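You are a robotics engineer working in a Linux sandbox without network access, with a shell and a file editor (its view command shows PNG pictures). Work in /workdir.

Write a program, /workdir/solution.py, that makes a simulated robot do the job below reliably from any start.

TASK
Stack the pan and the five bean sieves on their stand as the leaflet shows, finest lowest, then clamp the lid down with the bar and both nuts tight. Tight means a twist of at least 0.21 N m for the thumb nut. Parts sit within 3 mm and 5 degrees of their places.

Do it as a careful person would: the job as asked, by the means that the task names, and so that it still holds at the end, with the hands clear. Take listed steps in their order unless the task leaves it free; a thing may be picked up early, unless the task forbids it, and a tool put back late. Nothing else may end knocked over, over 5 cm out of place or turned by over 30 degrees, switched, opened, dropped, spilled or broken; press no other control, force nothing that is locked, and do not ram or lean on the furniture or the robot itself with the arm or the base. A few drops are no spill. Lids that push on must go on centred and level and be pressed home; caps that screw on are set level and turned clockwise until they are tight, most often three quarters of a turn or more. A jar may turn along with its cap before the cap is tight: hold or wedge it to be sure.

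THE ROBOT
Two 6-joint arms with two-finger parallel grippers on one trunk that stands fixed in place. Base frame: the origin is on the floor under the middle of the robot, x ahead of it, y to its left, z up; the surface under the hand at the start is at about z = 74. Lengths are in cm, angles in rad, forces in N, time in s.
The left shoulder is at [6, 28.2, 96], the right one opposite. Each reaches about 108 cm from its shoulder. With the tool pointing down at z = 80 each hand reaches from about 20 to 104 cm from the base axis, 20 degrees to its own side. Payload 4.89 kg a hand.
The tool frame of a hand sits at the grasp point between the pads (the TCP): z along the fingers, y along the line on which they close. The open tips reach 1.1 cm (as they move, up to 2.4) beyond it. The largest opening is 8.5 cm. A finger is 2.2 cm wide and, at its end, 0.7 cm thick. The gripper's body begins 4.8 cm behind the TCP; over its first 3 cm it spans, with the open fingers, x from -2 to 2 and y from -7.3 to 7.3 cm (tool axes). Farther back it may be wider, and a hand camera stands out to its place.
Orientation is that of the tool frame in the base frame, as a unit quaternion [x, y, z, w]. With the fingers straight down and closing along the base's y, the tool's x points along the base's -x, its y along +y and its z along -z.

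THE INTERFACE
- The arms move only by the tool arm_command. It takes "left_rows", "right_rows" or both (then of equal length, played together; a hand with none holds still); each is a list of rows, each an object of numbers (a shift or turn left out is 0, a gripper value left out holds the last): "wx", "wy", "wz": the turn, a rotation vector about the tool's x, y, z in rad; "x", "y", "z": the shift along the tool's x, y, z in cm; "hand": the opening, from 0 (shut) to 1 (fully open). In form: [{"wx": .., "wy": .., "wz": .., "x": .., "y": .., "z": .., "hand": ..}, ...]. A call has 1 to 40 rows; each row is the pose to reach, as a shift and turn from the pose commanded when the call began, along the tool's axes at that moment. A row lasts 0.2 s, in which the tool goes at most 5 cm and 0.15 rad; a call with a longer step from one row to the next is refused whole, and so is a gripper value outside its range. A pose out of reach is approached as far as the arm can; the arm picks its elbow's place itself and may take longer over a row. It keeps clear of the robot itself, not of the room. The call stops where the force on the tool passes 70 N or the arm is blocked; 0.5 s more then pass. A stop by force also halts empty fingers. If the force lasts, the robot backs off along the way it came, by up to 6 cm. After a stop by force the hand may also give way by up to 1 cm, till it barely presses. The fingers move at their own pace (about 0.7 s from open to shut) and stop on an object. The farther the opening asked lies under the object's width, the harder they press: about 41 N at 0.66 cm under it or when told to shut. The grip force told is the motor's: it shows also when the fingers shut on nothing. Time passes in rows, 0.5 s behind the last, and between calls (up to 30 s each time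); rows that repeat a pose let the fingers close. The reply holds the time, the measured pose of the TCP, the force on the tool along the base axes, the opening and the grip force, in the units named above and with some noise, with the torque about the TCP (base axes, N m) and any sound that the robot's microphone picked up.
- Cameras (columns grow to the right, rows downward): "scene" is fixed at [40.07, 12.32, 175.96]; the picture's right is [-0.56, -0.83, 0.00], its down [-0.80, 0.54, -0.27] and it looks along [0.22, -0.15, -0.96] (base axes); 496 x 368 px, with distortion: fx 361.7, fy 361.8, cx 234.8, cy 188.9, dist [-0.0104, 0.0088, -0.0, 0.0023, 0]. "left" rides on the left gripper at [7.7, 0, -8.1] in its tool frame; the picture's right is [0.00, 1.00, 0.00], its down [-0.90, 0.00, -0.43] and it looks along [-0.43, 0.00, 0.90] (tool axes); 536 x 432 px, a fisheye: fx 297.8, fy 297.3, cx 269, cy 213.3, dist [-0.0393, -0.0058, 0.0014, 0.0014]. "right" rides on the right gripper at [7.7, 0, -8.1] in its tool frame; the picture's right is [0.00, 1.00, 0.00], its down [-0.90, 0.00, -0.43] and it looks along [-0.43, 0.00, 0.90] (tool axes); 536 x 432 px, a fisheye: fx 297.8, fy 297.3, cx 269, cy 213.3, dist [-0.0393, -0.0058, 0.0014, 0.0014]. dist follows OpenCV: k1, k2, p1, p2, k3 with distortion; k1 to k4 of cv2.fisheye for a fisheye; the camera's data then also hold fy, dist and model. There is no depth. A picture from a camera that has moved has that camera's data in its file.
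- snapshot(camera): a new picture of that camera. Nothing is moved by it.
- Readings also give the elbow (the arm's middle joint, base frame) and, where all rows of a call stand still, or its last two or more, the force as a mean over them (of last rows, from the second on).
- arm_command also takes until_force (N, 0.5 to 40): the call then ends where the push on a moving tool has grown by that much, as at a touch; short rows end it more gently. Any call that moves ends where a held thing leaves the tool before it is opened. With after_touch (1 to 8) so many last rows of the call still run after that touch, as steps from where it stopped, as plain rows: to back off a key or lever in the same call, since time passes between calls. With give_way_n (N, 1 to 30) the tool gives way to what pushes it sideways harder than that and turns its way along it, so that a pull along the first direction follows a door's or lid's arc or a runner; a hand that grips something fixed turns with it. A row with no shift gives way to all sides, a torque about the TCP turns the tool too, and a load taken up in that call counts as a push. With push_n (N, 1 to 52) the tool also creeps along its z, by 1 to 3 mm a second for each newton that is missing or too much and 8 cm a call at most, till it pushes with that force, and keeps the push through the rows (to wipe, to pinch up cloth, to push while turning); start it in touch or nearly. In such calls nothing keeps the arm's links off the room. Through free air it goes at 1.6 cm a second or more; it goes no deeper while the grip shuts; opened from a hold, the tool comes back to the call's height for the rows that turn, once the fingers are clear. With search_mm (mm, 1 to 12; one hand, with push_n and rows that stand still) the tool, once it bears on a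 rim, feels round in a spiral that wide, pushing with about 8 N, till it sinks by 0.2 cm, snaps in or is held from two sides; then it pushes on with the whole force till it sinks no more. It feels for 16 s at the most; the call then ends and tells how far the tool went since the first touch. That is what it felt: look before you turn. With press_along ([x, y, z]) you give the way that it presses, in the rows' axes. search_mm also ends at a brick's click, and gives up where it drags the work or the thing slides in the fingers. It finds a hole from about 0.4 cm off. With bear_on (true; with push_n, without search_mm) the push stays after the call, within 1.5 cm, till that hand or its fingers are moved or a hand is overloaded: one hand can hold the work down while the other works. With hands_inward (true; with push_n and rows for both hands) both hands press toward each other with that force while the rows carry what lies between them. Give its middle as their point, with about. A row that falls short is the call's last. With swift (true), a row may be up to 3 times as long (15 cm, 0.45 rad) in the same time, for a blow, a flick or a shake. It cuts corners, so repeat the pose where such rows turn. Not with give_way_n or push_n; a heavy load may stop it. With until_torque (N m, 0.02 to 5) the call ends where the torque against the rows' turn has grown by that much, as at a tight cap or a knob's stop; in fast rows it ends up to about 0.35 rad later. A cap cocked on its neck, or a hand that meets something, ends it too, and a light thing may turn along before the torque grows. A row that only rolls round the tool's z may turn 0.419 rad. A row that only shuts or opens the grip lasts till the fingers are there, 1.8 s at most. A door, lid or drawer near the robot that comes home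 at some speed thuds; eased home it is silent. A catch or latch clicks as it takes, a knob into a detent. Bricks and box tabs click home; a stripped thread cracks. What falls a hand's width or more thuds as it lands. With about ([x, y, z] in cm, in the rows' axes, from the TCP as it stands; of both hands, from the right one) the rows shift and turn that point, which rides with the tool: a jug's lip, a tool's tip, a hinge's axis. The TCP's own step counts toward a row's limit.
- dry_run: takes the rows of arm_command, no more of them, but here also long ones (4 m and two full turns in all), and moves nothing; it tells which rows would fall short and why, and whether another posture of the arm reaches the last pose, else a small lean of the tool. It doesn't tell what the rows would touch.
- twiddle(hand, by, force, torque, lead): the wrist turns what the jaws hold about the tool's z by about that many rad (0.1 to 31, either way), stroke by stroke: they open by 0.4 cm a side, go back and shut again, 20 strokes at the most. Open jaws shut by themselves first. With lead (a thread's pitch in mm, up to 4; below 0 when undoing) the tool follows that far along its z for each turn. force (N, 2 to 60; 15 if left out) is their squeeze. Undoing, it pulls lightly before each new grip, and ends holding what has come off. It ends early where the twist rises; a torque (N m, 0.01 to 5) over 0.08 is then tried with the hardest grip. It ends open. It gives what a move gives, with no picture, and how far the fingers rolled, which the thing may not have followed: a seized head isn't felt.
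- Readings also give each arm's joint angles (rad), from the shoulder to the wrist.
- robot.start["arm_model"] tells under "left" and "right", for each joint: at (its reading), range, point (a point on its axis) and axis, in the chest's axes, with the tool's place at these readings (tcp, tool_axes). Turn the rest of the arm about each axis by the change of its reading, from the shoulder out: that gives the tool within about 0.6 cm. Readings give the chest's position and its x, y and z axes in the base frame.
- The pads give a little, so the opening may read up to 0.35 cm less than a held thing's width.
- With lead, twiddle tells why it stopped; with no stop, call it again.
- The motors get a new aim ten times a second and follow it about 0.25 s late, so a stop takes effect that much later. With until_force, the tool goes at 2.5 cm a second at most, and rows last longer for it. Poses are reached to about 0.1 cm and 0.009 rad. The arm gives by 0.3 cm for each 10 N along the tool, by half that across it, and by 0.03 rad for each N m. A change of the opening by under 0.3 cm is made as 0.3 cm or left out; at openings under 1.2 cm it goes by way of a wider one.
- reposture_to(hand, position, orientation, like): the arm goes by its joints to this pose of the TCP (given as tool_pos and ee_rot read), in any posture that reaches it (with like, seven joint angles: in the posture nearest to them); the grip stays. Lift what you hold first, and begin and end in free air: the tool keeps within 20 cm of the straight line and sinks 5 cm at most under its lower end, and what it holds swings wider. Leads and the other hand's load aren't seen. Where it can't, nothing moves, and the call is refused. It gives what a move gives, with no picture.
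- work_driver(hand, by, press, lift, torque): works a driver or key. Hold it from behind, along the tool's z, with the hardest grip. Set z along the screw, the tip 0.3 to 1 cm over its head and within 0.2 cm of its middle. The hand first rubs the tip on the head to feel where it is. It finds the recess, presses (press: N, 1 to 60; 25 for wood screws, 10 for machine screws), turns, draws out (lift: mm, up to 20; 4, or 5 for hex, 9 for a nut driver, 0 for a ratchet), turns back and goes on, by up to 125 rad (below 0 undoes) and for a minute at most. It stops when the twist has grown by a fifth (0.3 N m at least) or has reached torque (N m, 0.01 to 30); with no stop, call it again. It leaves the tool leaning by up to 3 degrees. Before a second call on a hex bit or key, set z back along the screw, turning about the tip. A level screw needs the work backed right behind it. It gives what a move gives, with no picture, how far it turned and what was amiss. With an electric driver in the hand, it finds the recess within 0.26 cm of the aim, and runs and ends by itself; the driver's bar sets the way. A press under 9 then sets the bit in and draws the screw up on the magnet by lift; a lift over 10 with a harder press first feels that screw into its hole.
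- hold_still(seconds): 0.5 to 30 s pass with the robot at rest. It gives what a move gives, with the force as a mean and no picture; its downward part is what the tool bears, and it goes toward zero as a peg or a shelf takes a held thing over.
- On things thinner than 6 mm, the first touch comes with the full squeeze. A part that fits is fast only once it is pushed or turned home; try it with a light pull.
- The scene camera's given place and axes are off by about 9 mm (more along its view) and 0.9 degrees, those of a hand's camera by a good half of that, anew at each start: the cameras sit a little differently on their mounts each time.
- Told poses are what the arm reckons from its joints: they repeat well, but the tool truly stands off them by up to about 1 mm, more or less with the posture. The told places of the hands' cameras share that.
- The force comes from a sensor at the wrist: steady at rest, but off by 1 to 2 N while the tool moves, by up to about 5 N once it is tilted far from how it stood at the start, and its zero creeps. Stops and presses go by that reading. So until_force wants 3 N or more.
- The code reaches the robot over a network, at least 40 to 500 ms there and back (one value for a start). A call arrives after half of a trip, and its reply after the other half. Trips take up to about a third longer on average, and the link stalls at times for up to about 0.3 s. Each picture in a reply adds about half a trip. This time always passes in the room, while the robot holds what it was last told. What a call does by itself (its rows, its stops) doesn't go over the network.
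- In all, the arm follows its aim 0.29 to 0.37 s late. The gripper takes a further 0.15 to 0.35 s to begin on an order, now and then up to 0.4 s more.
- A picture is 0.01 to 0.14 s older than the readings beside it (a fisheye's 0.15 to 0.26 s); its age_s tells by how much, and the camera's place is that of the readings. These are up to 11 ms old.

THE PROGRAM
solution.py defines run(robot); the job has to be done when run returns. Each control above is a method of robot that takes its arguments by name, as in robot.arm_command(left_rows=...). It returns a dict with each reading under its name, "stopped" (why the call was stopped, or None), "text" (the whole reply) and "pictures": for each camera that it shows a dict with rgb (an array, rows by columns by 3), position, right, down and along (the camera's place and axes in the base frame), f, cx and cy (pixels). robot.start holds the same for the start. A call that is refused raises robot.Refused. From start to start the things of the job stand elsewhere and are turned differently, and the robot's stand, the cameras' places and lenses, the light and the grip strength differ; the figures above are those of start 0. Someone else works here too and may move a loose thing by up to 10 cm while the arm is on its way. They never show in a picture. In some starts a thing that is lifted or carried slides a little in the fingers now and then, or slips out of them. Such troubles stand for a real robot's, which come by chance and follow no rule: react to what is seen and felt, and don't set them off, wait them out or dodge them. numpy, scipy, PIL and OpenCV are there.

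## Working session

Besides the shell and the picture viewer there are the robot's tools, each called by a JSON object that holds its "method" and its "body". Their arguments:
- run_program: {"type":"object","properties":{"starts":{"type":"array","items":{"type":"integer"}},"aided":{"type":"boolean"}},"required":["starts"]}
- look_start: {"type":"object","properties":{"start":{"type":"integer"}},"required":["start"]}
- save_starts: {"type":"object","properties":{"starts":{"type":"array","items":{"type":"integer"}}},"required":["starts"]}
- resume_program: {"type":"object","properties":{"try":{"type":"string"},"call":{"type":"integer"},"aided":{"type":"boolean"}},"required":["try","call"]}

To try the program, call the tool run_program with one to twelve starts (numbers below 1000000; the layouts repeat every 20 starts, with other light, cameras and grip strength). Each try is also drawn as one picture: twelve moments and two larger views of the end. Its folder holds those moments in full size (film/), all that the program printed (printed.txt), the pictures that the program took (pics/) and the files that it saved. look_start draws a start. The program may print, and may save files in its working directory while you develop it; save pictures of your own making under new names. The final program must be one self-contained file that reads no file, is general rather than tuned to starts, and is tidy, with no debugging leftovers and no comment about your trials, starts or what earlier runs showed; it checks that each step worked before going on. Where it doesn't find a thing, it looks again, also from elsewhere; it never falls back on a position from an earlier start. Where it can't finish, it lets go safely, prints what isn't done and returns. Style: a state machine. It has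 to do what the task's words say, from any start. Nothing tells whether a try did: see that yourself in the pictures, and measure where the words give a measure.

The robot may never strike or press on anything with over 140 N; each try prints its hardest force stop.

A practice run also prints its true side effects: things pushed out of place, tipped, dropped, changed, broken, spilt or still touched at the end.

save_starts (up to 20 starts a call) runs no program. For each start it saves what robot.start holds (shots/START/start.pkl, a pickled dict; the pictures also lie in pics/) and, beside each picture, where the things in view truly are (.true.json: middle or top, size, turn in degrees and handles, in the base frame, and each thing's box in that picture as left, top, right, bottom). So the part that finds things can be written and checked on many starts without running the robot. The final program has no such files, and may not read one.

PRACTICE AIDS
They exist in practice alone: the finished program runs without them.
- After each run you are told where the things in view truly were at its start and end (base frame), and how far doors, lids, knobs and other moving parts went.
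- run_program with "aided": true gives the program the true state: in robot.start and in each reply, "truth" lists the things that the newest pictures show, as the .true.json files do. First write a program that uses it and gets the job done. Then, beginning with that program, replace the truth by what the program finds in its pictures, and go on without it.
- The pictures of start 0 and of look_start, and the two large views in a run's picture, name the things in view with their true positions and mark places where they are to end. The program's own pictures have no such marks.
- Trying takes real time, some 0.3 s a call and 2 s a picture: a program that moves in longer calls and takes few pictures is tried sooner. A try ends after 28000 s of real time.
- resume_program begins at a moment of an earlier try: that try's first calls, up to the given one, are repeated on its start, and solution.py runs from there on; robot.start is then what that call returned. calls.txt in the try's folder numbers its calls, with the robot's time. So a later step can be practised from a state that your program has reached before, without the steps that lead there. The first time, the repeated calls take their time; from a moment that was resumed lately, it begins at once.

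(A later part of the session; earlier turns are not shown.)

```bash
cd /workdir && cat src/c_vision.py
```

```text
# ---------------------------------------------------------------- seeing

class View:
    """A picture from a hand's fisheye camera, with its colours taken relative to the table's."""

    def __init__(self, picture, arm):
        self.arm, self.hand = arm, arm.pose.copy()
        axes = Rotation.from_matrix(np.column_stack([picture["right"], picture["down"], picture["along"]]))
        self.told = frame(picture["position"], axes.as_rotvec())
        self.focus = np.array([picture["f"], picture["fy"]])
        self.centre = np.array([picture["cx"], picture["cy"]])
        self.lens = np.r_[np.ravel(picture["dist"])[3::-1], 1.0]
        self.fingers = [(self.hand @ place, solid) for place, solid in hand_solids(arm.width)]
        pixels = picture["rgb"][:260:3, 40:-40:3].reshape(-1, 3).astype(float)
        level = pixels.mean(1)
        plain = (np.ptp(pixels, axis=1) < 0.35 * level) & (level > np.percentile(level, 35)) & (pixels.max(1) < 250)
        self.white = np.median(pixels[plain if plain.any() else slice(None)], axis=0)
        self.image = (picture["rgb"] / self.white).astype(np.float32)

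    @property
    def camera(self):
        return self.told @ frame(self.arm.mount[:3], self.arm.mount[3:])

    def project(self, points):
        q = carry(inverse(self.camera), points)
        radius = np.hypot(q[..., 0], q[..., 1]) + 1e-9
        angle = np.minimum(np.arctan2(radius, q[..., 2]), 1.5)
        return q[..., :2] * (angle * np.polyval(self.lens, angle ** 2) / radius)[..., None] * self.focus + self.centre

    def shows(self, points, others=()):
        """Which points are in the picture and hidden neither by the fingers nor by the other parts."""
        pixels, eye = self.project(points), self.camera[:3, 3]
        seen = np.all((pixels > 3) & (pixels < np.array(self.image.shape[1::-1]) - 4), 1)
        seen &= np.linalg.norm((pixels - self.centre) / self.focus, axis=1) < 0.95
        for pose, solid in self.fingers + [(part.pose, solid) for part in others for solid in part.solids]:
            if not solid.hole:
                back = inverse(pose)
                seen &= ~solid.hides(carry(back, eye), carry(back, points + 0.4 * unit(eye - points)), 0.12)
        return seen

    def sample(self, pixels):
        pixels = pixels.astype(np.float32)
        return cv2.remap(self.image, pixels[..., 0], pixels[..., 1], cv2.INTER_CUBIC, borderMode=cv2.BORDER_REPLICATE)


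class Outline:
    """The edges that a part at a supposed pose has in one view, and the contrast across each of them."""

    STEP = 0.5

    def __init__(self, view, part, pose, others=(), reach=0.0):
        self.view, self.part, self.pose = view, part, pose
        points, along, outward, tone = part.edges(carry(inverse(pose), view.camera[:3, 3]))
        seen = view.shows(carry(pose, points), others)
        self.count, self.share = int(seen.sum()), seen.mean()
        if self.count < 8:
            self.count = 0
            return
        self.points, tone = carry(pose, points[seen]), tone[seen]
        self.pixels = view.project(self.points)
        slope = np.stack([view.project(self.points + 0.01 * axis) - self.pixels for axis in np.eye(3)], -1) / 0.01
        along = unit(np.einsum("nij,nj->ni", slope, along[seen] @ pose[:3, :3].T))
        self.normal = along[:, ::-1] * (1, -1)
        self.normal *= np.sign(np.einsum("ni,nij,nj->n", self.normal, slope, outward[seen] @ pose[:3, :3].T))[:, None]
        self.gain = np.einsum("ni,nij->nj", self.normal, slope)
        self.half = int((reach * np.linalg.norm(self.gain, axis=1).max() + 4) / self.STEP)
        across = np.arange(-self.half - 1, self.half + 2) * self.STEP
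        line = self.pixels[:, None] + self.normal[:, None] * across[:, None]
        self.colours = sum(view.sample(line + k * along[:, None]) for k in (-1, 0, 1)) / 3
        fall = self.colours[:, :-2] - self.colours[:, 2:]
        self.contrast = np.where(tone.any(1)[:, None], np.maximum(np.einsum("nkc,nc->nk", fall, tone), 0),
                                 np.linalg.norm(fall, axis=2) / np.sqrt(3))

    def motion(self, pose):
        """Pixels by which each edge moves per shift and turn of the given frame, along its own axes."""
        return np.hstack([self.gain @ pose[:3, :3], np.cross(self.points - pose[:3, 3], self.gain) @ pose[:3, :3]])

    def score(self, moves):
        """How much contrast the edges meet after each of several moves (edges by moves, in pixels)."""
        index = np.clip(np.rint(moves / self.STEP).astype(int) + self.half, 0, 2 * self.half)
        return np.take_along_axis(self.contrast / (self.contrast + 0.05), index, 1).sum(0)

    def offsets(self, window):
        """How far off the picture has each edge, in pixels, and how strong it is there."""
        c, rows = self.contrast, np.arange(self.count)
        across = (np.arange(c.shape[1]) - self.half) * self.STEP
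        peak = np.zeros_like(c)
        peak[:, 1:-1] = c[:, 1:-1] * ((c[:, 1:-1] >= c[:, :-2]) & (c[:, 1:-1] > c[:, 2:]))
        peak *= (np.abs(across) <= window) / (1 + (across / window) ** 2)
        best = np.clip(peak.argmax(1), 1, c.shape[1] - 2)
        before, top, after = c[rows, best - 1], c[rows, best], c[rows, best + 1]
        between = np.clip(0.5 * (before - after) / np.minimum(before - 2 * top + after, -1e-6), -0.5, 0.5)
        return across[best] + between * self.STEP, top * (peak.max(1) > 0)

    def weights(self, window):
        offsets, strength = self.offsets(window)
        return offsets, strength ** 2 / (strength ** 2 + 0.07 ** 2) / (1 + (offsets / (0.35 * window)) ** 2)

    def match(self):
        """Share of the edges that the picture has where they should be."""
        if not self.count:
            return 0.0
        offsets, strength = self.offsets(2.5)
        limit = max(1.0, 0.07 * np.median(np.linalg.norm(self.gain, axis=1)))
        return np.mean((strength > 0.03) & (np.abs(offsets) < limit))


def moved(pose, twist):
    return pose @ frame(twist[:3], twist[3:])


def outlines(views, part, pose, others, reach=0.0):
    return [line for line in (Outline(view, part, pose, others, reach) for view in views) if line.count]


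def slide(views, part, pose, others, reach):
    """The pose, moved level by up to `reach` to where the part's edges meet most contrast."""
    lines = outlines(views, part, pose, others, 1.5 * reach)
    steps = np.linspace(-reach, reach, 15)
    turns = [0.0] if part.round else np.linspace(-reach, reach, 9) / 14
    twists = np.array([(x, y, 0, 0, 0, turn) for x in steps for y in steps for turn in turns])
    if not lines:
        return pose
    return moved(pose, twists[np.argmax(sum(line.score(line.motion(pose) @ twists.T) for line in lines))])


def settle(views, part, pose, others, freedom, windows=(2.5, 2.0, 1.5, 1.5)):
    """Least squares on the edges; `freedom` is how far each shift and turn may be expected to go."""
    freedom, total = np.asarray(freedom, float), np.zeros(6)
    for window in windows:
        normal, right = np.eye(6), -total / (freedom + 1e-9)
        for line in outlines(views, part, pose, others):
            offsets, weights = line.weights(window)
            motion = line.motion(pose) * freedom
            normal += 0.3 * motion.T @ (motion * weights[:, None])
            right += 0.3 * motion.T @ (offsets * weights)
        twist = np.linalg.solve(normal, right) * freedom
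        pose, total = moved(pose, twist), total + twist
    return pose


def level_freedom(part):
    return np.array([2, 2, 0, 0, 0, 0 if part.round else 0.2])


def fit(views, part, pose, others=(), reach=0.6):
    """The pose of a part that stands level near the given pose."""
    while reach > 0.15:
        pose, reach = slide(views, part, pose, others, reach), reach / 2.5
    return settle(views, part, pose, others, level_freedom(part))


def calibrate(arm, views, parts, others):
    """Find how the camera really sits on the hand, from several views of the same parts.

    Returns the poses of the parts as this arm sees them.
    """
    poses = [part.pose for part in parts]
    own = {(i, view): fit([view], part, part.pose, others(part), 1.2) for i, part in enumerate(parts) for view in views}
    spread = np.r_[0.5, 0.5, 0.7, 0.012, 0.012, 0.012, np.concatenate([level_freedom(part) for part in parts]), 0.5]
    for window in (3, 3, 3, 2.5, 2, 1.5, 1.5, 1.5):
        normal, right = np.eye(len(spread)), np.zeros(len(spread))
        right[:6] = -arm.mount / spread[:6]
        for i, part in enumerate(parts):
            for view in views:
                line = Outline(view, part, own.get((i, view), poses[i]), others(part))
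                if line.share < 0.4 or not line.count or (window < 3 and line.match() < 0.4):
                    continue
                offsets, weights = line.weights(window)
                if own:
                    there = carry(poses[i] @ inverse(line.pose), line.points)
                    gap = np.sum((line.points - there) * line.gain, 1)
                    offsets, weights = offsets + gap, weights * (line.match() > 0.4) / (1 + np.mean(gap ** 2) / 25)
                motion = np.zeros((line.count, len(spread)))
                motion[:, :6] = -line.motion(view.camera)
                motion[:, 6 * i + 6:6 * i + 12] = line.motion(poses[i])
                motion[:, -1] = 1
                motion *= spread
                normal += 0.1 * motion.T @ (motion * weights[:, None])
                right += 0.1 * motion.T @ (offsets * weights)
        step = np.linalg.solve(normal, right) * spread
        arm.mount = arm.mount + step[:6]
        poses = [moved(pose, twist) for pose, twist in zip(poses, step[6:-1].reshape(-1, 6))]
        own = {}
    return poses


def ramp(value, none, full):
    return np.clip((value - none) / (full - none), 0, 1)


def blurred(image, size):
    return cv2.GaussianBlur(image, (0, 0), size)


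class Plan:
    """A view redrawn as a map of the level at some height, for finding parts by colour and form."""

    CELL, MARGIN = 0.3, 12.0

    def __init__(self, view, height, area, others=()):
        xs, ys = (np.arange(low - self.MARGIN, high + self.MARGIN, self.CELL) for low, high in area)
        self.points = np.stack([*np.meshgrid(xs, ys), np.full((len(ys), len(xs)), height)], -1)
        coarse = self.points[1::3, 1::3]
        shown = view.shows(coarse.reshape(-1, 3), others).reshape(coarse.shape[:2]).astype(np.float32)
        self.shown = (cv2.resize(shown, (len(xs), len(ys))) > 0.9).astype(np.float32)
        self.image = np.maximum(view.sample(view.project(self.points)), 1e-3)
        self.hue, self.vivid, self.light = cv2.split(cv2.cvtColor(self.image, cv2.COLOR_RGB2HSV))
        reach = np.arange(-40, 41) * self.CELL
        self.x, self.y = np.meshgrid(reach, reach)

    def coloured(self, hue, vivid=0.3, spread=11):
        off = np.abs((self.hue - hue + 180) % 360 - 180)
        return ramp(off, spread + 3, spread - 3) * ramp(self.vivid, 0.65 * vivid, vivid)

    def plain(self):
        return ramp(self.vivid, 0.25, 0.15) * ramp(self.light, 0.45, 0.6)

    def black(self):
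        return ramp(self.light, 0.45, 0.33) * ramp(self.vivid, 0.4, 0.3)

    def mean(self, values, zone, least=0.5):
        """The mean over a zone laid round each cell, zero where too little of the zone is seen."""
        rows, columns = (np.flatnonzero(zone.any(axis)) for axis in (1, 0))
        zone = zone[rows[0]:rows[-1] + 1, columns[0]:columns[-1] + 1].astype(np.float32) / zone.sum()
        total, seen = (cv2.filter2D(a, -1, zone, borderType=cv2.BORDER_CONSTANT)
                       for a in (np.float32(values) * self.shown, self.shown))
        return total / np.maximum(seen, least)

    def band(self, inner, outer):
        radius = np.hypot(self.x, self.y)
        return (radius >= inner) & (radius <= outer)

    def oblong(self, half, yaw):
        c, s = np.cos(yaw), np.sin(yaw)
        return (np.abs(c * self.x + s * self.y) <= half[0]) & (np.abs(c * self.y - s * self.x) <= half[1])

    def roundness(self, radii):
        """How much of a circle's edge runs round each cell."""
        smooth = blurred(np.log(self.light), 0.7)
        down, right = (g * cv2.erode(self.shown, np.ones((5, 5))) for g in np.gradient(smooth))
        total = np.zeros_like(smooth)
        for c, s, _ in direction(np.arange(16) * np.pi / 16):
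            across, along = np.abs(right * c + down * s), np.abs(down * c - right * s)
            edge = np.float32(np.maximum(across - 2 * along, 0) / (across + 0.02))
            for side in (-1, 1):
                total += np.max([np.roll(edge, np.rint(side * r * np.array([s, c]) / self.CELL).astype(int), (0, 1))
                                 for r in radii], axis=0)
        return total / 32

    def likeness(self, part):
        """For each cell, how like the part it looks there, and at which yaw."""
        if not part.round:
            half = part.solids[0].half
            body = self.black() if part.kind == "bar" else self.coloured(210, 0.1, 25) * ramp(self.vivid, 0.35, 0.25)
            yaws = np.arange(0, np.pi, 0.1 if part.kind == "bar" else 0.16)
            scores = np.array([self.mean(body, self.oblong(half, yaw), 0.7) -
                               self.mean(body, self.oblong(half + 2, yaw) & ~self.oblong(half + 0.6, yaw))
                               for yaw in yaws])
            return scores.max(0), yaws[scores.argmax(0)]
        if part.kind == "nut":
            shine = ramp(self.light / np.maximum(blurred(self.light, 8), 1e-3), 1.12, 1.3)
            body = np.maximum(self.coloured(BRASS, 0.35), shine)
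            score = self.mean(body, self.band(0.5, 1.4), 0.8) - 1.5 * self.mean(body, self.band(2.3, 3.0))
        elif part.kind == "lid":
            score = self.mean(self.black(), self.band(0, 0.7), 0.8) * self.mean(self.plain(), self.band(2.2, 4.2)) ** 3
        elif part.hue is None:
            floor = self.mean(self.plain(), self.band(0, 5.0)) ** 4 * (1 - self.mean(self.black(), self.band(0, 3)) * 15)
            score = 1.5 * self.roundness((RING - WALL, RING)) * floor
        else:
            body = self.coloured(part.hue, 0.27, 11 if part.hue < 90 else 18)
            score = (1.3 * self.mean(body, self.band(4.6, 5.6)) - self.mean(body, self.band(0, 2.5))
                     - self.mean(body, self.band(7.5, 8.5)))
        return score, 0 * score

    def candidates(self, part, count=3, least=0.3):
        score, yaws = self.likeness(part)
        edge = int(self.MARGIN / self.CELL)
        score = score[edge:-edge, edge:-edge].copy()
        points, yaws = self.points[edge:-edge, edge:-edge], yaws[edge:-edge, edge:-edge]
        found = []
        while len(found) < count and score.max() > least:
            best = np.unravel_index(score.argmax(), score.shape)
            found.append((score[best], upright(*points[best][:2], TABLE, yaws[best])))
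            score[np.linalg.norm(points - points[best], axis=-1) < max(part.solids[0].half)] = 0
        return found


def sightings(view, part, area, others=()):
    """Where a part like this stands on the table within the area, as (certainty, pose)."""
    height = TABLE + {"ring": 2.4 if part.hue is not None else 3.6, "lid": 2.3}.get(part.kind, 1.2)
    found = []
    for likeness, pose in Plan(view, height, area, others).candidates(part):
        pose = fit([view], part, pose, others, 0.6 if part.kind == "nut" else 1.2)
        loose = settle([view], part, pose, others, level_freedom(part) + (0, 0, 0.7, 0, 0, 0))
        line = Outline(view, part, pose if view.arm.calibrated else loose, others)
        free = all(other.solids[0].distance(carry(inverse(other.pose), pose[None, :3, 3] + UP))[0]
                   > min(part.solids[0].half) - 1 for other in others)
        if line.share > 0.45 and line.match() > 0.5 and free:
            found.append((min(likeness, 0.8) * line.match() * line.share ** 0.5, pose))
    return found


def agreement(views, part, pose, others):
    """How well the views bear a pose out, or None if they hardly show the place."""
    lines = [line for line in outlines(views, part, pose, others) if line.share > 0.3]
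    return np.average([line.match() for line in lines], weights=[line.count for line in lines]) if lines else None


def match(view, part, pose, others=()):
    return Outline(view, part, pose, others).match()


def best_of(view, part, trials, others, reach):
    """The best pose, free to tilt and rise, that can be reached from several trial poses."""
    trials = [slide([view], part, trial, others, reach) for trial in trials]
    trials.sort(key=lambda trial: -match(view, part, trial, others))
    freedom = (0.5, 0.5, 0.5, 0.1, 0.1, 0 if part.round else 0.03)
    poses = [settle([view], part, trial, others, freedom, (4, 3, 2, 1.5, 1.5)) for trial in trials[:3]]
    return max(poses, key=lambda pose: match(view, part, pose, others))


def propped(view, part, area, others):
    """Where a fallen sieve, pan or lid lies partly or wholly on other things, as (certainty, pose)."""
    eye, middle, height = view.camera[:3, 3], (SPIGOT + part.solids[0].high) / 2, TABLE + 4.5
    leans = [np.zeros(3), *(tilt * way for tilt in (0.2, 0.4, 0.6) for way in direction(np.arange(8) * np.pi / 4))]
    found = []
    for likeness, seen in Plan(view, height, area).candidates(part, 2, 0.2):
        ray, trials = (np.r_[seen[:2, 3], height] - eye) / (height - eye[2]), []
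        for lean in leans:
            about = backed(frame(turn=lean), middle)
            rise = -carry(about, part.solids[0].rim)[:, 2].min()
            trials += [shifted(about, eye + ray * (base + rise - eye[2])) for base in (TABLE, TABLE + PLATE)]
        pose = best_of(view, part, trials, others, 1.0)
        line = Outline(view, part, pose, others)
        level = tilt_of(pose) < 0.07 and pose[2, 3] < TABLE + 0.8
        another = any(np.linalg.norm((pose - other.pose)[:3, 3]) < 1.5 for other in others)
        print('        propped %.2f' % likeness, fmt(pose), '%.2f %.2f' % (line.share, line.match()))  # dbg
        if line.share > 0.45 and line.match() > 0.6 and not (level or another):
            found.append((min(likeness + 0.2, 0.8) * line.match() * line.share ** 0.5, pose))
    return found


def toppled(view, part, area, others):
    """Where a fallen nut lies on the table or on the stand's plate, any way up, as (certainty, pose)."""
    back, side = ToppledNut(ToppledNut.OVER), ToppledNut(ToppledNut.SIDE)
    ways = [(part, np.eye(4), 0.0), (back, back.lie, 0.0), *((side, side.lie, k * np.pi / 8) for k in range(16))]
    found = []
    for base in (TABLE, TABLE + PLATE):
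        for likeness, seen in Plan(view, base + 1.2, area, others).candidates(part, 2, 0.25):
            x, y = seen[:2, 3]
            if (gap_to(np.array([[x, y, base - 0.1]]), others) < 0) != (base > TABLE):
                continue
            lines = [(Outline(view, model, fit([view], model, upright(x, y, base, yaw), others), others), lie)
                     for model, lie, yaw in ways]
            line, lie = max(lines, key=lambda entry: entry[0].match())
            print('        toppled %.2f' % likeness, fmt(line.pose), '%.2f' % line.share, ' '.join('%.0f' % (100 * l.match()) for l, _ in lines))  # dbg
            if line.share > 0.5 and line.match() > 0.55:
                found.append((min(likeness + 0.2, 0.8) * line.match() * line.share ** 0.5, line.pose @ lie))
    return found


def fallen_sightings(view, part, area, others):
    if part.kind == "nut":
        return toppled(view, part, area, others)
    return sightings(view, part, area, others) + (propped(view, part, area, others) if part.round else [])


def in_hand(view, part, expected):
    """Where a held part lies in the tool's frame, or None if it is not seen there."""
    def slipped(sink, angle=0.0):
        pads = frame((0, 0, 1.5))
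        return view.hand @ pads @ frame(sink * UP, (0, angle, 0)) @ inverse(pads) @ expected

    firm = settle([view], part, slide([view], part, slipped(0), (), 0.3), (),
                  (0.3, 0.3, 0.02, 0.003, 0.003, 0 if part.round else 0.03))
    loose = best_of(view, part, [slipped(sink) for sink in (0, 0.3, 0.6, 0.9, 1.2)], (), 0.4)
    if match(view, part, loose) < 0.75:
        trials = [slipped(sink, angle) for sink in (0, 0.4, 0.8) for angle in np.arange(-0.42, 0.43, 0.07)]
        loose = best_of(view, part, [loose, *trials], (), 0.7)
    gain, change = match(view, part, loose) - match(view, part, firm), inverse(firm) @ loose
    clear = part.kind != "nut" and (change[2, 3] < -0.15 or tilt_of(change) > 0.03)
    pose = loose if gain > (0.02 if clear else 0.12) else firm
    print('      in hand', part.name, fmt(inverse(view.hand) @ firm), '%.2f' % match(view, part, firm), '| loose', fmt(inverse(view.hand) @ loose), '%.2f' % match(view, part, loose), 'LOOSE' if pose is loose else '')  # dbg
    return inverse(view.hand) @ pose if match(view, part, pose) > 0.45 else None


def fmt(pose):  # dbg
    return '(%.2f %.2f %.2f t %.1f %.1f y %.1f)' % (*pose[:3, 3], *np.degrees(pose[:2, 2]), np.degrees(yaw_of(pose)))  # dbg
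```

```bash
cd /workdir && cat src/d_arm.py && sed -n 1,330p src/e_job.py
```

```text
# ---------------------------------------------------------------- arms

class Arm:
    """One arm with its gripper and camera."""

    WRIST, OFFSET, KNUCKLE, REACH, ROLL = 24.2, 13.7, 10.0, 80.2, 2.85
    UPPER_ARM, FOREARM, OPEN = 42.5, 39.2, 8.5

    def __init__(self, robot, side):
        self.robot, self.side = robot, side
        self.sign = 1 if side == "right" else -1
        self.base = np.add(robot.start["arm_model"][side]["point"][0], robot.start["chest position"])
        self.mount, self.calibrated = np.zeros(6), False
        self.note(robot.start)

    def note(self, reply):
        side = self.side
        self.pose = frame(reply[side + "_tool_pos"], Rotation.from_quat(reply[side + "_ee_rot"]).as_rotvec())
        self.width = reply[side + "_width"]
        self.force = np.array(reply.get(side + "_mean force", reply[side + "_wrist_force"]), float)
        self.twist = reply[side + "_torque"][2]
        self.roll = self.sign * reply[side + "_joint angles"][6]
        self.stopped = reply["stopped"]

    @property
    def position(self):
        return self.pose[:3, 3].copy()

    def posture(self, pose):
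        """The arm's bearing, its stretch from the shoulder, and where its outer wrist joint is."""
        wrist = pose[:3, 3] - self.WRIST * pose[:3, 2] - self.base
        span = max(np.hypot(wrist[0], wrist[1]), self.OFFSET + 1)
        bearing = np.arctan2(wrist[1], wrist[0]) - self.sign * np.arcsin(self.OFFSET / span)
        across = direction(bearing + np.pi / 2)
        knuckle = wrist - self.sign * self.OFFSET * across - self.KNUCKLE * unit(np.cross(pose[:3, 2], across))
        return bearing, np.linalg.norm(knuckle), knuckle + self.base

    def roll_at(self, pose):
        return wrap(np.pi + self.posture(pose)[0] - heading_and_lean(pose)[0])

    def reaches(self, pose):
        return 16 < self.posture(pose)[1] < self.REACH and abs(self.roll_at(pose)) < self.ROLL

    def within_reach(self, pose):
        """The pose, with the fingers leaned outward as far as it takes to get there."""
        pose = pose.copy()
        for _ in range(40):
            bearing, stretch, _ = self.posture(pose)
            if stretch < self.REACH:
                break
            turn = direction(bearing - np.pi / 2) * max(0.002, (stretch - self.REACH) / 30)
            pose[:3, :3] = frame(turn=turn)[:3, :3] @ pose[:3, :3]
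        return pose

    def coordinates(self, pose):
        """Position, lean and a heading that is unwrapped within the range of the wrist."""
        lean = heading_and_lean(pose)[1]
        return np.r_[pose[:3, 3], np.pi + self.posture(pose)[0] - self.roll_at(pose), lean]

    def trace(self, targets, speed):
        """Coordinates for each row of a straight path through the targets."""
        corners = np.array([self.coordinates(pose) for pose in [self.pose, *targets]])
        steps = np.diff(corners, axis=0)
        cost = np.maximum(np.linalg.norm(steps[:, :3], axis=1) / speed, np.linalg.norm(steps[:, 3:], axis=1) / 0.13)
        clock = np.r_[0, np.cumsum(cost + 1e-6)]
        ticks = np.linspace(0, clock[-1], int(np.ceil(clock[-1])) + 1)
        return np.column_stack([np.interp(ticks, clock, column) for column in corners.T])

    def rows(self, trace, opening=None):
        """Rows that follow a trace from the present pose, eased at both ends."""
        padded = np.vstack([trace[:1], trace, trace[-1:], trace[-1:]])
        rows, start, before = [], inverse(self.pose), self.pose
        for c in (padded[:-2] + padded[1:-1] + padded[2:]) / 3:
            pose = hand_pose(c[:3], c[3], c[4:])
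            if self.posture(pose)[1] > self.REACH + 0.7:
                pose = self.within_reach(pose)
            gap = Rotation.from_matrix(before[:3, :3].T @ pose[:3, :3]).as_rotvec()
            parts = int(np.linalg.norm(gap) / 0.147) + 1
            for share in np.arange(1, parts + 1) / parts:
                between = before @ frame(turn=share * gap)
                between[:3, 3] += share * (pose[:3, 3] - before[:3, 3])
                rows.append(row(start @ between, opening))
            before = pose
        return rows

    def send(self, rows, **options):
        self.note(self.robot.arm_command(**{self.side + "_rows": rows}, **options))
        return self.stopped

    def go(self, *targets, speed=4.5, opening=None, **options):
        """Move through the targets; returns why the arm stopped early, or None."""
        for piece in pieces(self.trace(targets, speed)):
            if self.send(self.rows(piece, opening), **options):
                break
        return self.stopped

    def route(self, target, height=TRAVEL):
        """Up, across and down to the target."""
        level = max(height, min(self.pose[2, 3], target[2, 3]))
        corners = [self.within_reach(raised(end, level - end[2, 3])) for end in (self.pose, target) if end[2, 3] < level - 0.3]
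        return [*corners, target]

    def grip(self, opening):
        self.send([row(opening=opening)] * 2)

    def touch(self, target, force=6.0, speed=0.3):
        """Creep toward a target; returns whether something was met on the way."""
        return self.go(target, speed=speed, until_force=force) is not None

    def spin(self, angle, opening, advance=0.0, step=0.4, start=None, pivot=0.0, **options):
        """Go to `start` if given, set the grip, and roll clockwise about an axis `pivot` ahead of the TCP."""
        first = np.eye(4) if start is None else inverse(self.pose) @ start
        axis = frame((pivot, 0, 0))
        rows = [row(first @ axis @ frame(advance * share * UP, angle * share * UP) @ inverse(axis), opening)
                for share in np.linspace(0, 1, int(abs(angle) / step) + 2)]
        return self.send([row(first), *rows], **options)

    def rest(self, seconds=0.5):
        self.note(self.robot.hold_still(seconds=seconds))

    def look(self):
        self.rest()
        return View(self.robot.snapshot(camera=self.side)["pictures"][self.side], self)

    def underside(self, pose, opening):
        """Points on the downward faces of the hand."""
        inner, tip = opening / 2, fingertip(opening)
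        faces = [(-2, 2, 0, inner, -4.8), (-1.1, 1.1, inner, inner + 0.7, tip), (-1.35, 1.35, inner, inner + 1.5, tip - 1.4),
                 (-2, 2, inner, inner + 2.5, -2.0), (-2, 2, inner, min(inner + 4.3, 7.3), -3.5),
                 (-2, 2, inner, 6.5 + 0.1 * opening, -5.0), (-5.7, 10, 0, 2, -7.5)]
        points = np.array([(x, side * y, z) for back, front, near, far, z in faces for side in (-1, 1)
                           for x in np.linspace(back, front, int(front - back) + 2)
                           for y in np.linspace(near, far, int(far - near) + 2)])
        around = direction(np.arange(24) * np.pi / 12)
        return carry(pose, np.vstack([points, *(4.6 * around - height * UP for height in (8, 13, 18))]))

    def links(self, pose):
        """Points along the wrist and along the forearm, each with the radius of that link."""
        bearing, stretch, knuckle = self.posture(pose)
        corner = knuckle + self.OFFSET * self.sign * direction(bearing + np.pi / 2)
        wrist = [np.linspace(end, corner, 8) for end in (pose[:3, 3] - self.WRIST * pose[:3, 2], knuckle)]
        way = (knuckle - self.base) / stretch
        along = (self.UPPER_ARM ** 2 - self.FOREARM ** 2 + stretch ** 2) / (2 * stretch)
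        elbow = self.base + along * way + np.sqrt(max(self.UPPER_ARM ** 2 - along ** 2, 0)) * unit(UP - way[2] * way)
        return [(np.vstack(wrist), 6.0), (np.linspace(knuckle, elbow, 20), 8.2)]

    def right_edge(self, pose):
        """How far to the right the hand or the wrist comes."""
        return min(pose[1, 3] - 10, backed(pose, self.WRIST)[1, 3] - 10, self.posture(pose)[2][1] - 6)


def fingertip(opening):
    """How far the fingers reach beyond the TCP."""
    return 2.4 - 1.3 * (opening / Arm.OPEN) ** 2.3


def row(step=np.eye(4), opening=None):
    turn = Rotation.from_matrix(step[:3, :3]).as_rotvec()
    values = dict(zip(("x", "y", "z", "wx", "wy", "wz"), map(float, (*step[:3, 3], *turn))))
    if opening is not None:
        values["hand"] = opening / Arm.OPEN
    return values


def pieces(trace, longest=22):
    """Cut a trace into stretches that fit one call each."""
    count = int(np.ceil((len(trace) - 1) / longest))
    cuts = np.linspace(0, len(trace) - 1, count + 1).round().astype(int)
    return [trace[a:b + 1] for a, b in zip(cuts, cuts[1:])]


def go_together(arms, routes, opening=None):
    """Move both arms at once, each along its own route."""
    traces = [arm.trace(route, 4.5) for arm, route in zip(arms, routes)]
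    count = max(map(len, traces))
    traces = [np.vstack([trace, trace[[-1] * (count - len(trace))]]) for trace in traces]
    for stretch in zip(*map(pieces, traces)):
        rows = [arm.rows(piece, opening) for arm, piece in zip(arms, stretch)]
        count = max(map(len, rows))
        reply = arms[0].robot.arm_command(
            **{arm.side + "_rows": own + own[-1:] * (count - len(own)) for arm, own in zip(arms, rows)})
        for arm in arms:
            arm.note(reply)
        if reply["stopped"]:
            return reply["stopped"]
    return None


# ---------------------------------------------------------------- the job

BENCH = ((26, 100), (-64, 40))                                  # where loose parts are looked for
DEPTH = {"ring": 3.8, "lid": 4.1, "bar": 2.6, "nut": 2.8}       # height of the TCP over the foot of a gripped part
GIRTH = {"ring": 0.45, "lid": 1.8, "bar": 3.4, "nut": 2.95}     # opening when it is gripped
OPENING = {"ring": 2.05, "lid": 3.6, "bar": 4.3, "nut": 4.2}    # opening on the way down to it
ENTRY = {"ring": SPIGOT, "lid": SPIGOT, "bar": 2.3, "nut": 0.4}  # how far it slides into or over its seat
LEAD = 0.125 / (2 * np.pi)                                      # a nut's advance for each rad
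FREE_RUN = 36.0                                                 # rad that a nut turns and is still just clear of the bar
TWIST_AIM, TWIST_LEAST = 0.36, 0.28                             # N m; both leave a margin over the 0.21 asked for
AWKWARD = 12                                                    # cost of a plan above which dragging first is weighed
ATTEMPTS = 7


def lowest(entries):
    return min(entries, key=lambda entry: entry[0])


class Thread:
    """A nut on its rod: the arm that works it, where that arm has its axis, and how far it has run."""

    def __init__(self, arm, axis):
        self.arm, self.axis = arm, axis
        self.turned, self.caught, self.tight, self.seen_home = 0.0, False, False, False

    def hand(self, heading):
        foot = max(ROD_TOP - ENTRY["nut"] - LEAD * self.turned, BAR_SEAT + BAR_HEIGHT)
        return hand_pose((*self.axis, TABLE + foot + DEPTH["nut"]), heading)


class Job:
    """The state machine: each state is a method that does one step and returns the next state."""

    def __init__(self, robot):
        self.arms = [Arm(robot, "left"), Arm(robot, "right")]
        self.stand, self.bar = stand(), bar()
        self.nuts = [nut("first nut"), nut("second nut")]
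        self.layers = [pan(), *(sieve(name, hue) for name, hue in SIEVES.items()), lid()]
        self.order = [*self.layers, self.bar, *self.nuts]
        self.seats = {part: frame((0, 0, PLATE + PITCH * level)) for level, part in enumerate(self.layers)}
        self.seats[self.bar] = frame((0, 0, BAR_SEAT))
        for side, part in zip((-1, 1), self.nuts):
            self.seats[part] = frame((side * ROD, 0, ROD_TOP - ENTRY["nut"]))
        self.placed, self.threads = [], {}
        self.attempts = dict.fromkeys(self.order, 0)
        self.arm, self.part = self.arms[1], self.order[0]
        self.grasp = None               # pose of the hand that takes the part
        self.hold = None                # where the part lies in the tool's frame while it is held
        self.goal = None                # where the part is to go
        self.release = None             # pose of the hand that puts it there
        self.errand = None              # state that follows once it is gripped
        self.vacated = []               # places on the table that the stacked parts have left free
        self.bumps = []                 # grasps at which the fingers ran into something
        self.blocks = {arm: [] for arm in self.arms}    # grasps at which a link of the arm did
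        self.wall = -60.0               # how far to the right the arms may go

    def run(self):
        state = self.survey
        while state is not None:
            print('==', state.__name__, self.part.name, self.arm.side, 't', self.arm.robot.clock, 'call', self.arm.robot.n)  # dbg
            try:
                state = state()
            except (Trouble, self.arm.robot.Refused) as trouble:
                print(f"{self.part.name}: {trouble}")
                self.attempts[self.part] += 1
                if self.attempts[self.part] > ATTEMPTS + 2:
                    break
                state = self.recover if self.attempts[self.part] < ATTEMPTS else self.give_up
        self.report()

    def report(self):
        undone = [f"the {part.name} is not in place" for part in self.order if part not in self.placed]
        undone += [f"the {part.name} is not tight" for part, thread in self.threads.items() if not thread.tight]
        if undone:
            print("Not done: " + "; ".join(undone) + ".")
        elif not all(thread.seen_home for thread in self.threads.values()):
            print("All is stacked and both nuts are tight, but they were not seen to lie on the bar.")
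        else:
            print("Done: pan, sieves and lid are stacked, and the bar is clamped with both nuts tight.")

    # ------------------------------------------------------------ keeping track of things

    def others(self, part=None):
        return [other for other in (self.stand, *self.order) if other is not part and other.pose is not None]

    def unstacked(self, part=None):
        return [other for other in self.others(part) if other not in self.placed]

    def seat(self, part):
        return self.stand.pose @ self.seats[part]

    def on_stack(self, part, pose):
        return apart(pose, self.stand.pose) < ROD + 1 and pose[2, 3] > self.seat(part)[2, 3] - 1

    def put_stand(self, pose):
        self.stand.pose = pose
        for part in self.placed:
            part.pose = self.seat(part)

    def look(self):
        view = self.arm.look()
        if self.hold is not None:
            self.part.pose = view.hand @ self.hold
        return view

    def find(self, part, views, area=BENCH):
        """Look for a part on the table; sets its pose and returns whether it was found.

        After a mishap it may lie any way up.
        """
        others, spot = self.others(part), fallen_sightings if self.attempts.get(part) else sightings
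        best = (0.3 if part.name == "pan" else 0.4, None)
        for view in views:
            own = [other for other in views if other.arm is view.arm and view.arm.calibrated]
            for certainty, pose in spot(view, part, area, others):
                if len(own) > 1:
                    pose = fit(own, part, pose, others, 0.3)
                    certainty *= min(1.0, (agreement(own, part, pose, others) or 0.0) / 0.7) ** 2
                if part.pose is not None and apart(pose, part.pose) < 1.5:
                    certainty += 0.15
                best = max(best, (certainty, pose), key=lambda entry: entry[0])
            if best[0] > 0.55:
                break
        print('      find', part.name, '%.2f' % best[0], fmt(best[1]) if best[1] is not None else None)  # dbg
        if best[1] is not None:
            part.pose = best[1]
        return best[1] is not None

    def find_near(self, part, view, span=12):
        x, y = part.pose[:2, 3]
        return self.find(part, [view], ((x - span, x + span), (y - span, y + span)))

    def find_on_stack(self, part, view):
        """Look for a part that lies on top of the stack, seated or askew."""
        seat, others = self.seat(part), self.unstacked(part)
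        trials = [raised(seat, lift) for lift in (0, ENTRY[part.kind])]
        trials += [seat @ frame(0.5 * UP, 0.1 * direction(k * np.pi / 3)) for k in range(6)]
        pose = best_of(view, part, trials, others, 0.5 if part.kind == "nut" else 2.0)
        found = (agreement([view], part, pose, others) or 0) > 0.6 and pose[2, 3] > seat[2, 3] - 0.5
        print('      on stack', part.name, fmt(inverse(seat) @ pose), agreement([view], part, pose, others))  # dbg
        if found:
            part.pose = pose
        return found

    def search(self, part):
        """Look for a part from one place after another, with either hand."""
        spots = [((x, side * y, 110), heading) for heading in (np.pi, 0.6 * np.pi, 1.4 * np.pi)
                 for x, y in ((64, 14), (68, 34), (46, 30)) for side in (-1, 1)]
        spots.sort(key=lambda spot: (spot[1] != np.pi, (spot[0][1] > 0) != (self.arm.side == "left")))
        if part.pose is not None:
            x, y = part.pose[:2, 3]
            spots.insert(0, ((np.clip(x - 3, 42, 80), np.clip(y, -40, 35), 108), np.pi))
        for position, heading in spots:
            self.use(self.arms[int(position[1] < 0)])
            self.travel(self.arm.within_reach(hand_pose(position, heading)), opening=Arm.OPEN)
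            if self.find(part, [self.look()]):
                return
        self.attempts[self.part] += 2
        raise Trouble(f"the {part.name} is nowhere to be seen")

    def watch_stand(self, view):
        """Bring the stand's pose up to date; returns False if the view shows that it has gone."""
        others = self.others(self.stand)
        pose = fit([view], self.stand, self.stand.pose, others, 0.4)
        share = agreement([view], self.stand, pose, others)
        print('      stand', fmt(pose), share)  # dbg
        if share is None:
            return True
        if share < 0.55:
            before = self.stand.pose
            x, y = before[:2, 3]
            found = sightings(view, self.stand, ((x - 12, x + 12), (y - 12, y + 12)), self.unstacked(self.stand))
            if not found:
                return False
            pose = facing(max(found, key=lambda entry: entry[0])[1], before)
        self.put_stand(pose)
        return True

    def seated(self, view, part, seat):
        others = self.unstacked(part) + [other for other in self.nuts if other in self.placed and other is not part]
        pose = fit([view], part, seat, others, 0.3)
        pose = settle([view], part, pose, others, level_freedom(part) + (0, 0, 0.3, 0.05, 0.05, 0))
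        error, share = inverse(seat) @ pose, agreement([view], part, pose, others) or 0
        print('      seated', part.name, fmt(error), share)  # dbg
        return (share > 0.45 and np.linalg.norm(error[:2, 3]) < 0.4 and abs(error[2, 3]) < 0.35
                and tilt_of(error) < (0.1 if part.kind == "nut" else 0.04))

    # ------------------------------------------------------------ planning

    def clearance(self, arm, pose, part, place):
        """The least gap between the arm and the other parts, on the way down to a part at some place."""
        others = self.unstacked(part) if self.on_stack(part, place) else self.others(part)
        bodies = [(arm.underside(pose, OPENING[part.kind]), 0.0), *arm.links(pose)]
        if any(points[:, 2].min() - radius < TABLE for points, radius in bodies):
            return 0.0
        return min(gap_to(points, others) - radius for points, radius in bodies)

    def cost(self, arm, pose, part, place):
        """How awkward a pose of the hand is; infinite if it will not do."""
        if not arm.reaches(pose) or arm.right_edge(pose) < self.wall:
            return np.inf
        gap = self.clearance(arm, pose, part, place)
        if gap < 0.2:
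            return np.inf
        stretch = arm.posture(raised(pose, 10))[1]
        bumped = sum(np.exp(-(apart(pose, bump) / 3) ** 2 - (2 * np.sin(yaw_of(pose) - yaw_of(bump))) ** 2) for bump in self.bumps)
        bumped += sum(4 * np.exp(-(apart(pose, block) / 6) ** 2) for block in self.blocks[arm])
        return (3 / gap * (gap < 3) + 0.25 * arm.roll_at(pose) ** 2 + 0.03 * stretch + 0.4 * max(0, stretch - 74)
                + 0.4 * max(0, -58 - arm.right_edge(pose)) + 6 * bumped)

    def grasps(self, part, place, makeshift=False):
        """(cost, pose) for the ways to grip a part; makeshift ones serve only to drag it."""
        headings = np.arange(24) * np.pi / 12 - yaw_of(place) if part.round else (0, np.pi)
        offsets = {"ring": [(0, side * (RING - WALL / 2), 0) for side in (-1, 1)],
                   "bar": [(x, 0, 0) for x in ((0, -4, 4, -7, 7) if makeshift else (0, -2, 2, -4, 4))]}
        leans = (0, -0.3, 0.3) if makeshift else (0,)
        return [(0.5 * abs(offset[0]) + 5 * abs(lean), place @ hand_pose((DEPTH[part.kind] + 0.4 * makeshift) * UP, heading)
                 @ frame(offset) @ frame(2 * UP, (0, lean, 0)) @ frame(-2 * UP))
                for heading in headings for offset in offsets.get(part.kind, [(0, 0, 0)]) for lean in leans]

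    def deliveries(self, arm, part, hold, goal):
        """(cost, pose) for the ways in which a hand can bring a held part to a goal."""
        turn = yaw_of(goal) - heading_and_lean(goal @ inverse(hold))[0]
        turns = turn + np.arange(12) * np.pi / 6 if part.round else (0, np.pi)
        poses = [goal @ frame(turn=angle * UP) @ inverse(hold) for angle in turns]
        return [(self.cost(arm, pose, part, goal), pose) for pose in poses]

    def plan(self, part, place):
        """The best (cost, arm, grasp) for bringing a part from a place to its seat."""
        best = (np.inf, None, None)
        for arm in self.arms:
            ends = {}
            for extra, grasp in self.grasps(part, place):
                cost = extra + self.cost(arm, grasp, part, place) + 1.5 * (arm is not self.arm)
                if cost < best[0]:
                    hold = inverse(grasp) @ place
                    key = tuple(hold[:2, 3].round(1) + 0.0)
                    if key not in ends:
                        ends[key] = self.deliveries(arm, part, hold, self.seat(part))
                    cost += min(end + 0.4 * abs(arm.roll_at(pose) - arm.roll_at(grasp)) for end, pose in ends[key])
                    best = lowest([best, (cost, arm, grasp)])
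        return best

    def plan_drag(self, part):
        """The best (cost, arm, grasp, release) for dragging a part to where it can be taken."""
        cost, arm, grasp = lowest([(extra + self.cost(arm, grasp, part, part.pose), arm, grasp)
                                   for arm in self.arms for extra, grasp in self.grasps(part, part.pose, True)])
        rim, others = carry(part.pose, part.solids[0].rim), self.others(part)
        room = min(0.5, gap_to(rim, others)) - 0.05
        options = [(np.inf, arm, grasp, None)]
        for way in direction(np.arange(12) * np.pi / 6):
            for distance in range(1, 19):
                shift = distance * way
                place = shifted(part.pose, shift)
                if gap_to(rim + shift, others) < room or np.isinf(self.cost(arm, shifted(grasp, shift), part, place)):
                    break
                if distance % 3 == 0:
                    options.append((cost + self.plan(part, place)[0] + 0.3 * distance, arm, grasp, shifted(grasp, shift)))
        return lowest(options)

    def leaning_grip(self, middle, heading, lean, base):
        """The hand across a nut, leaned about the line on which it closes, with its tips clear of the base."""
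        pose = backed(hand_pose(middle, heading) @ frame(turn=(0, lean, 0)), 1.8)
        corner = pose[2, 3] - fingertip(GIRTH["nut"]) * np.cos(lean) - 1.1 * abs(np.sin(lean))
        return raised(pose, max(0.0, base + 0.25 - corner))

    def plan_turn(self, part):
        """The best (cost, arm, grasp, release) for turning a toppled nut by up to a right angle toward upright."""
        middle, axis = carry(part.pose, UP), part.pose[:3, 2]
        base = TABLE + PLATE * (middle[2] > TABLE + PLATE)
        around = np.arange(12) * np.pi / 6
        ups = around if axis[2] < -0.5 else [np.arctan2(axis[1], axis[0])]      # the side that is to come up
        places = [(max(0.0, 22 - apart(place, self.stand.pose)) + 0.15 * np.linalg.norm(place[:2, 3] - np.mean(BENCH, 1)), place)
                  for place in self.vacated]
        options = [(np.inf, None, None, None)]
        for arm in self.arms:
            for back, start, end in ((0, -0.5, 1.0), (np.pi, 1.0, -0.5)):
                grasps = [(24 * lack, self.leaning_grip(middle, up + back, start + lack * (end - start), base))
                          for up in ups for lack in np.linspace(0, 0.5, 4)]
                first, grasp = lowest([(extra + self.cost(arm, pose, part, part.pose), pose) for extra, pose in grasps])
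                for (extra, place), heading in product(places, around):
                    pose = self.leaning_grip(place[:3, 3] + NUT * UP, heading, end, TABLE)
                    options.append((first + extra + self.cost(arm, pose, part, place), arm, grasp, pose))
        return lowest(options)

    def choose(self, part):
        """How to go about a part: (cost, arm, grasp, where the hand goes with it, the state that takes it there)."""
        if part.kind == "nut" and tilt_of(part.pose) > 1:
            return (*self.plan_turn(part), self.turn_over)
        choice = (*self.plan(part, part.pose), None, self.lift)
        if choice[0] > AWKWARD and not self.on_stack(part, part.pose):
            choice = lowest([choice, (*self.plan_drag(part), self.drag_clear)])
        return choice

    def delivery(self):
        """The pose of the hand that puts the held part at its goal."""
        arm = self.arm
        cost, pose = lowest([(cost + 0.4 * abs(arm.roll_at(pose) - arm.roll), pose)
                             for cost, pose in self.deliveries(arm, self.part, self.hold, self.goal)])
        if np.isinf(cost):
            raise Trouble("the hand cannot bring it to its place")
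        return pose

    def aim(self):
        """Correct the delivery pose for the latest goal and hold."""
        turn = heading_and_lean(self.release)[0] - heading_and_lean(self.goal @ inverse(self.hold))[0]
        turn = turn if self.part.round else np.pi * np.round(turn / np.pi)
        self.release = self.goal @ frame(turn=turn * UP) @ inverse(self.hold)

    # ------------------------------------------------------------ moving

    def move(self, *targets, **options):
        if self.arm.go(*targets, **options):
            raise Trouble(f"the {self.arm.side} arm stopped: {self.arm.stopped}")

    def travel(self, target, **options):
        self.move(*self.arm.route(target), **options)

    def rise(self):
        if self.arm.position[2] < TRAVEL - 0.3:
            self.move(self.arm.within_reach(raised(self.arm.pose, TRAVEL - self.arm.position[2])))

    def park(self, arm):
        rest = hand_pose((40, -46 * arm.sign, 108), np.pi)
        if apart(arm.pose, rest) > 2 and arm.go(*arm.route(rest)):
            raise Trouble(f"the {arm.side} arm stopped: {arm.stopped}")

    def use(self, arm):
        self.park(self.arms[arm is self.arms[0]])
        self.arm = arm
```

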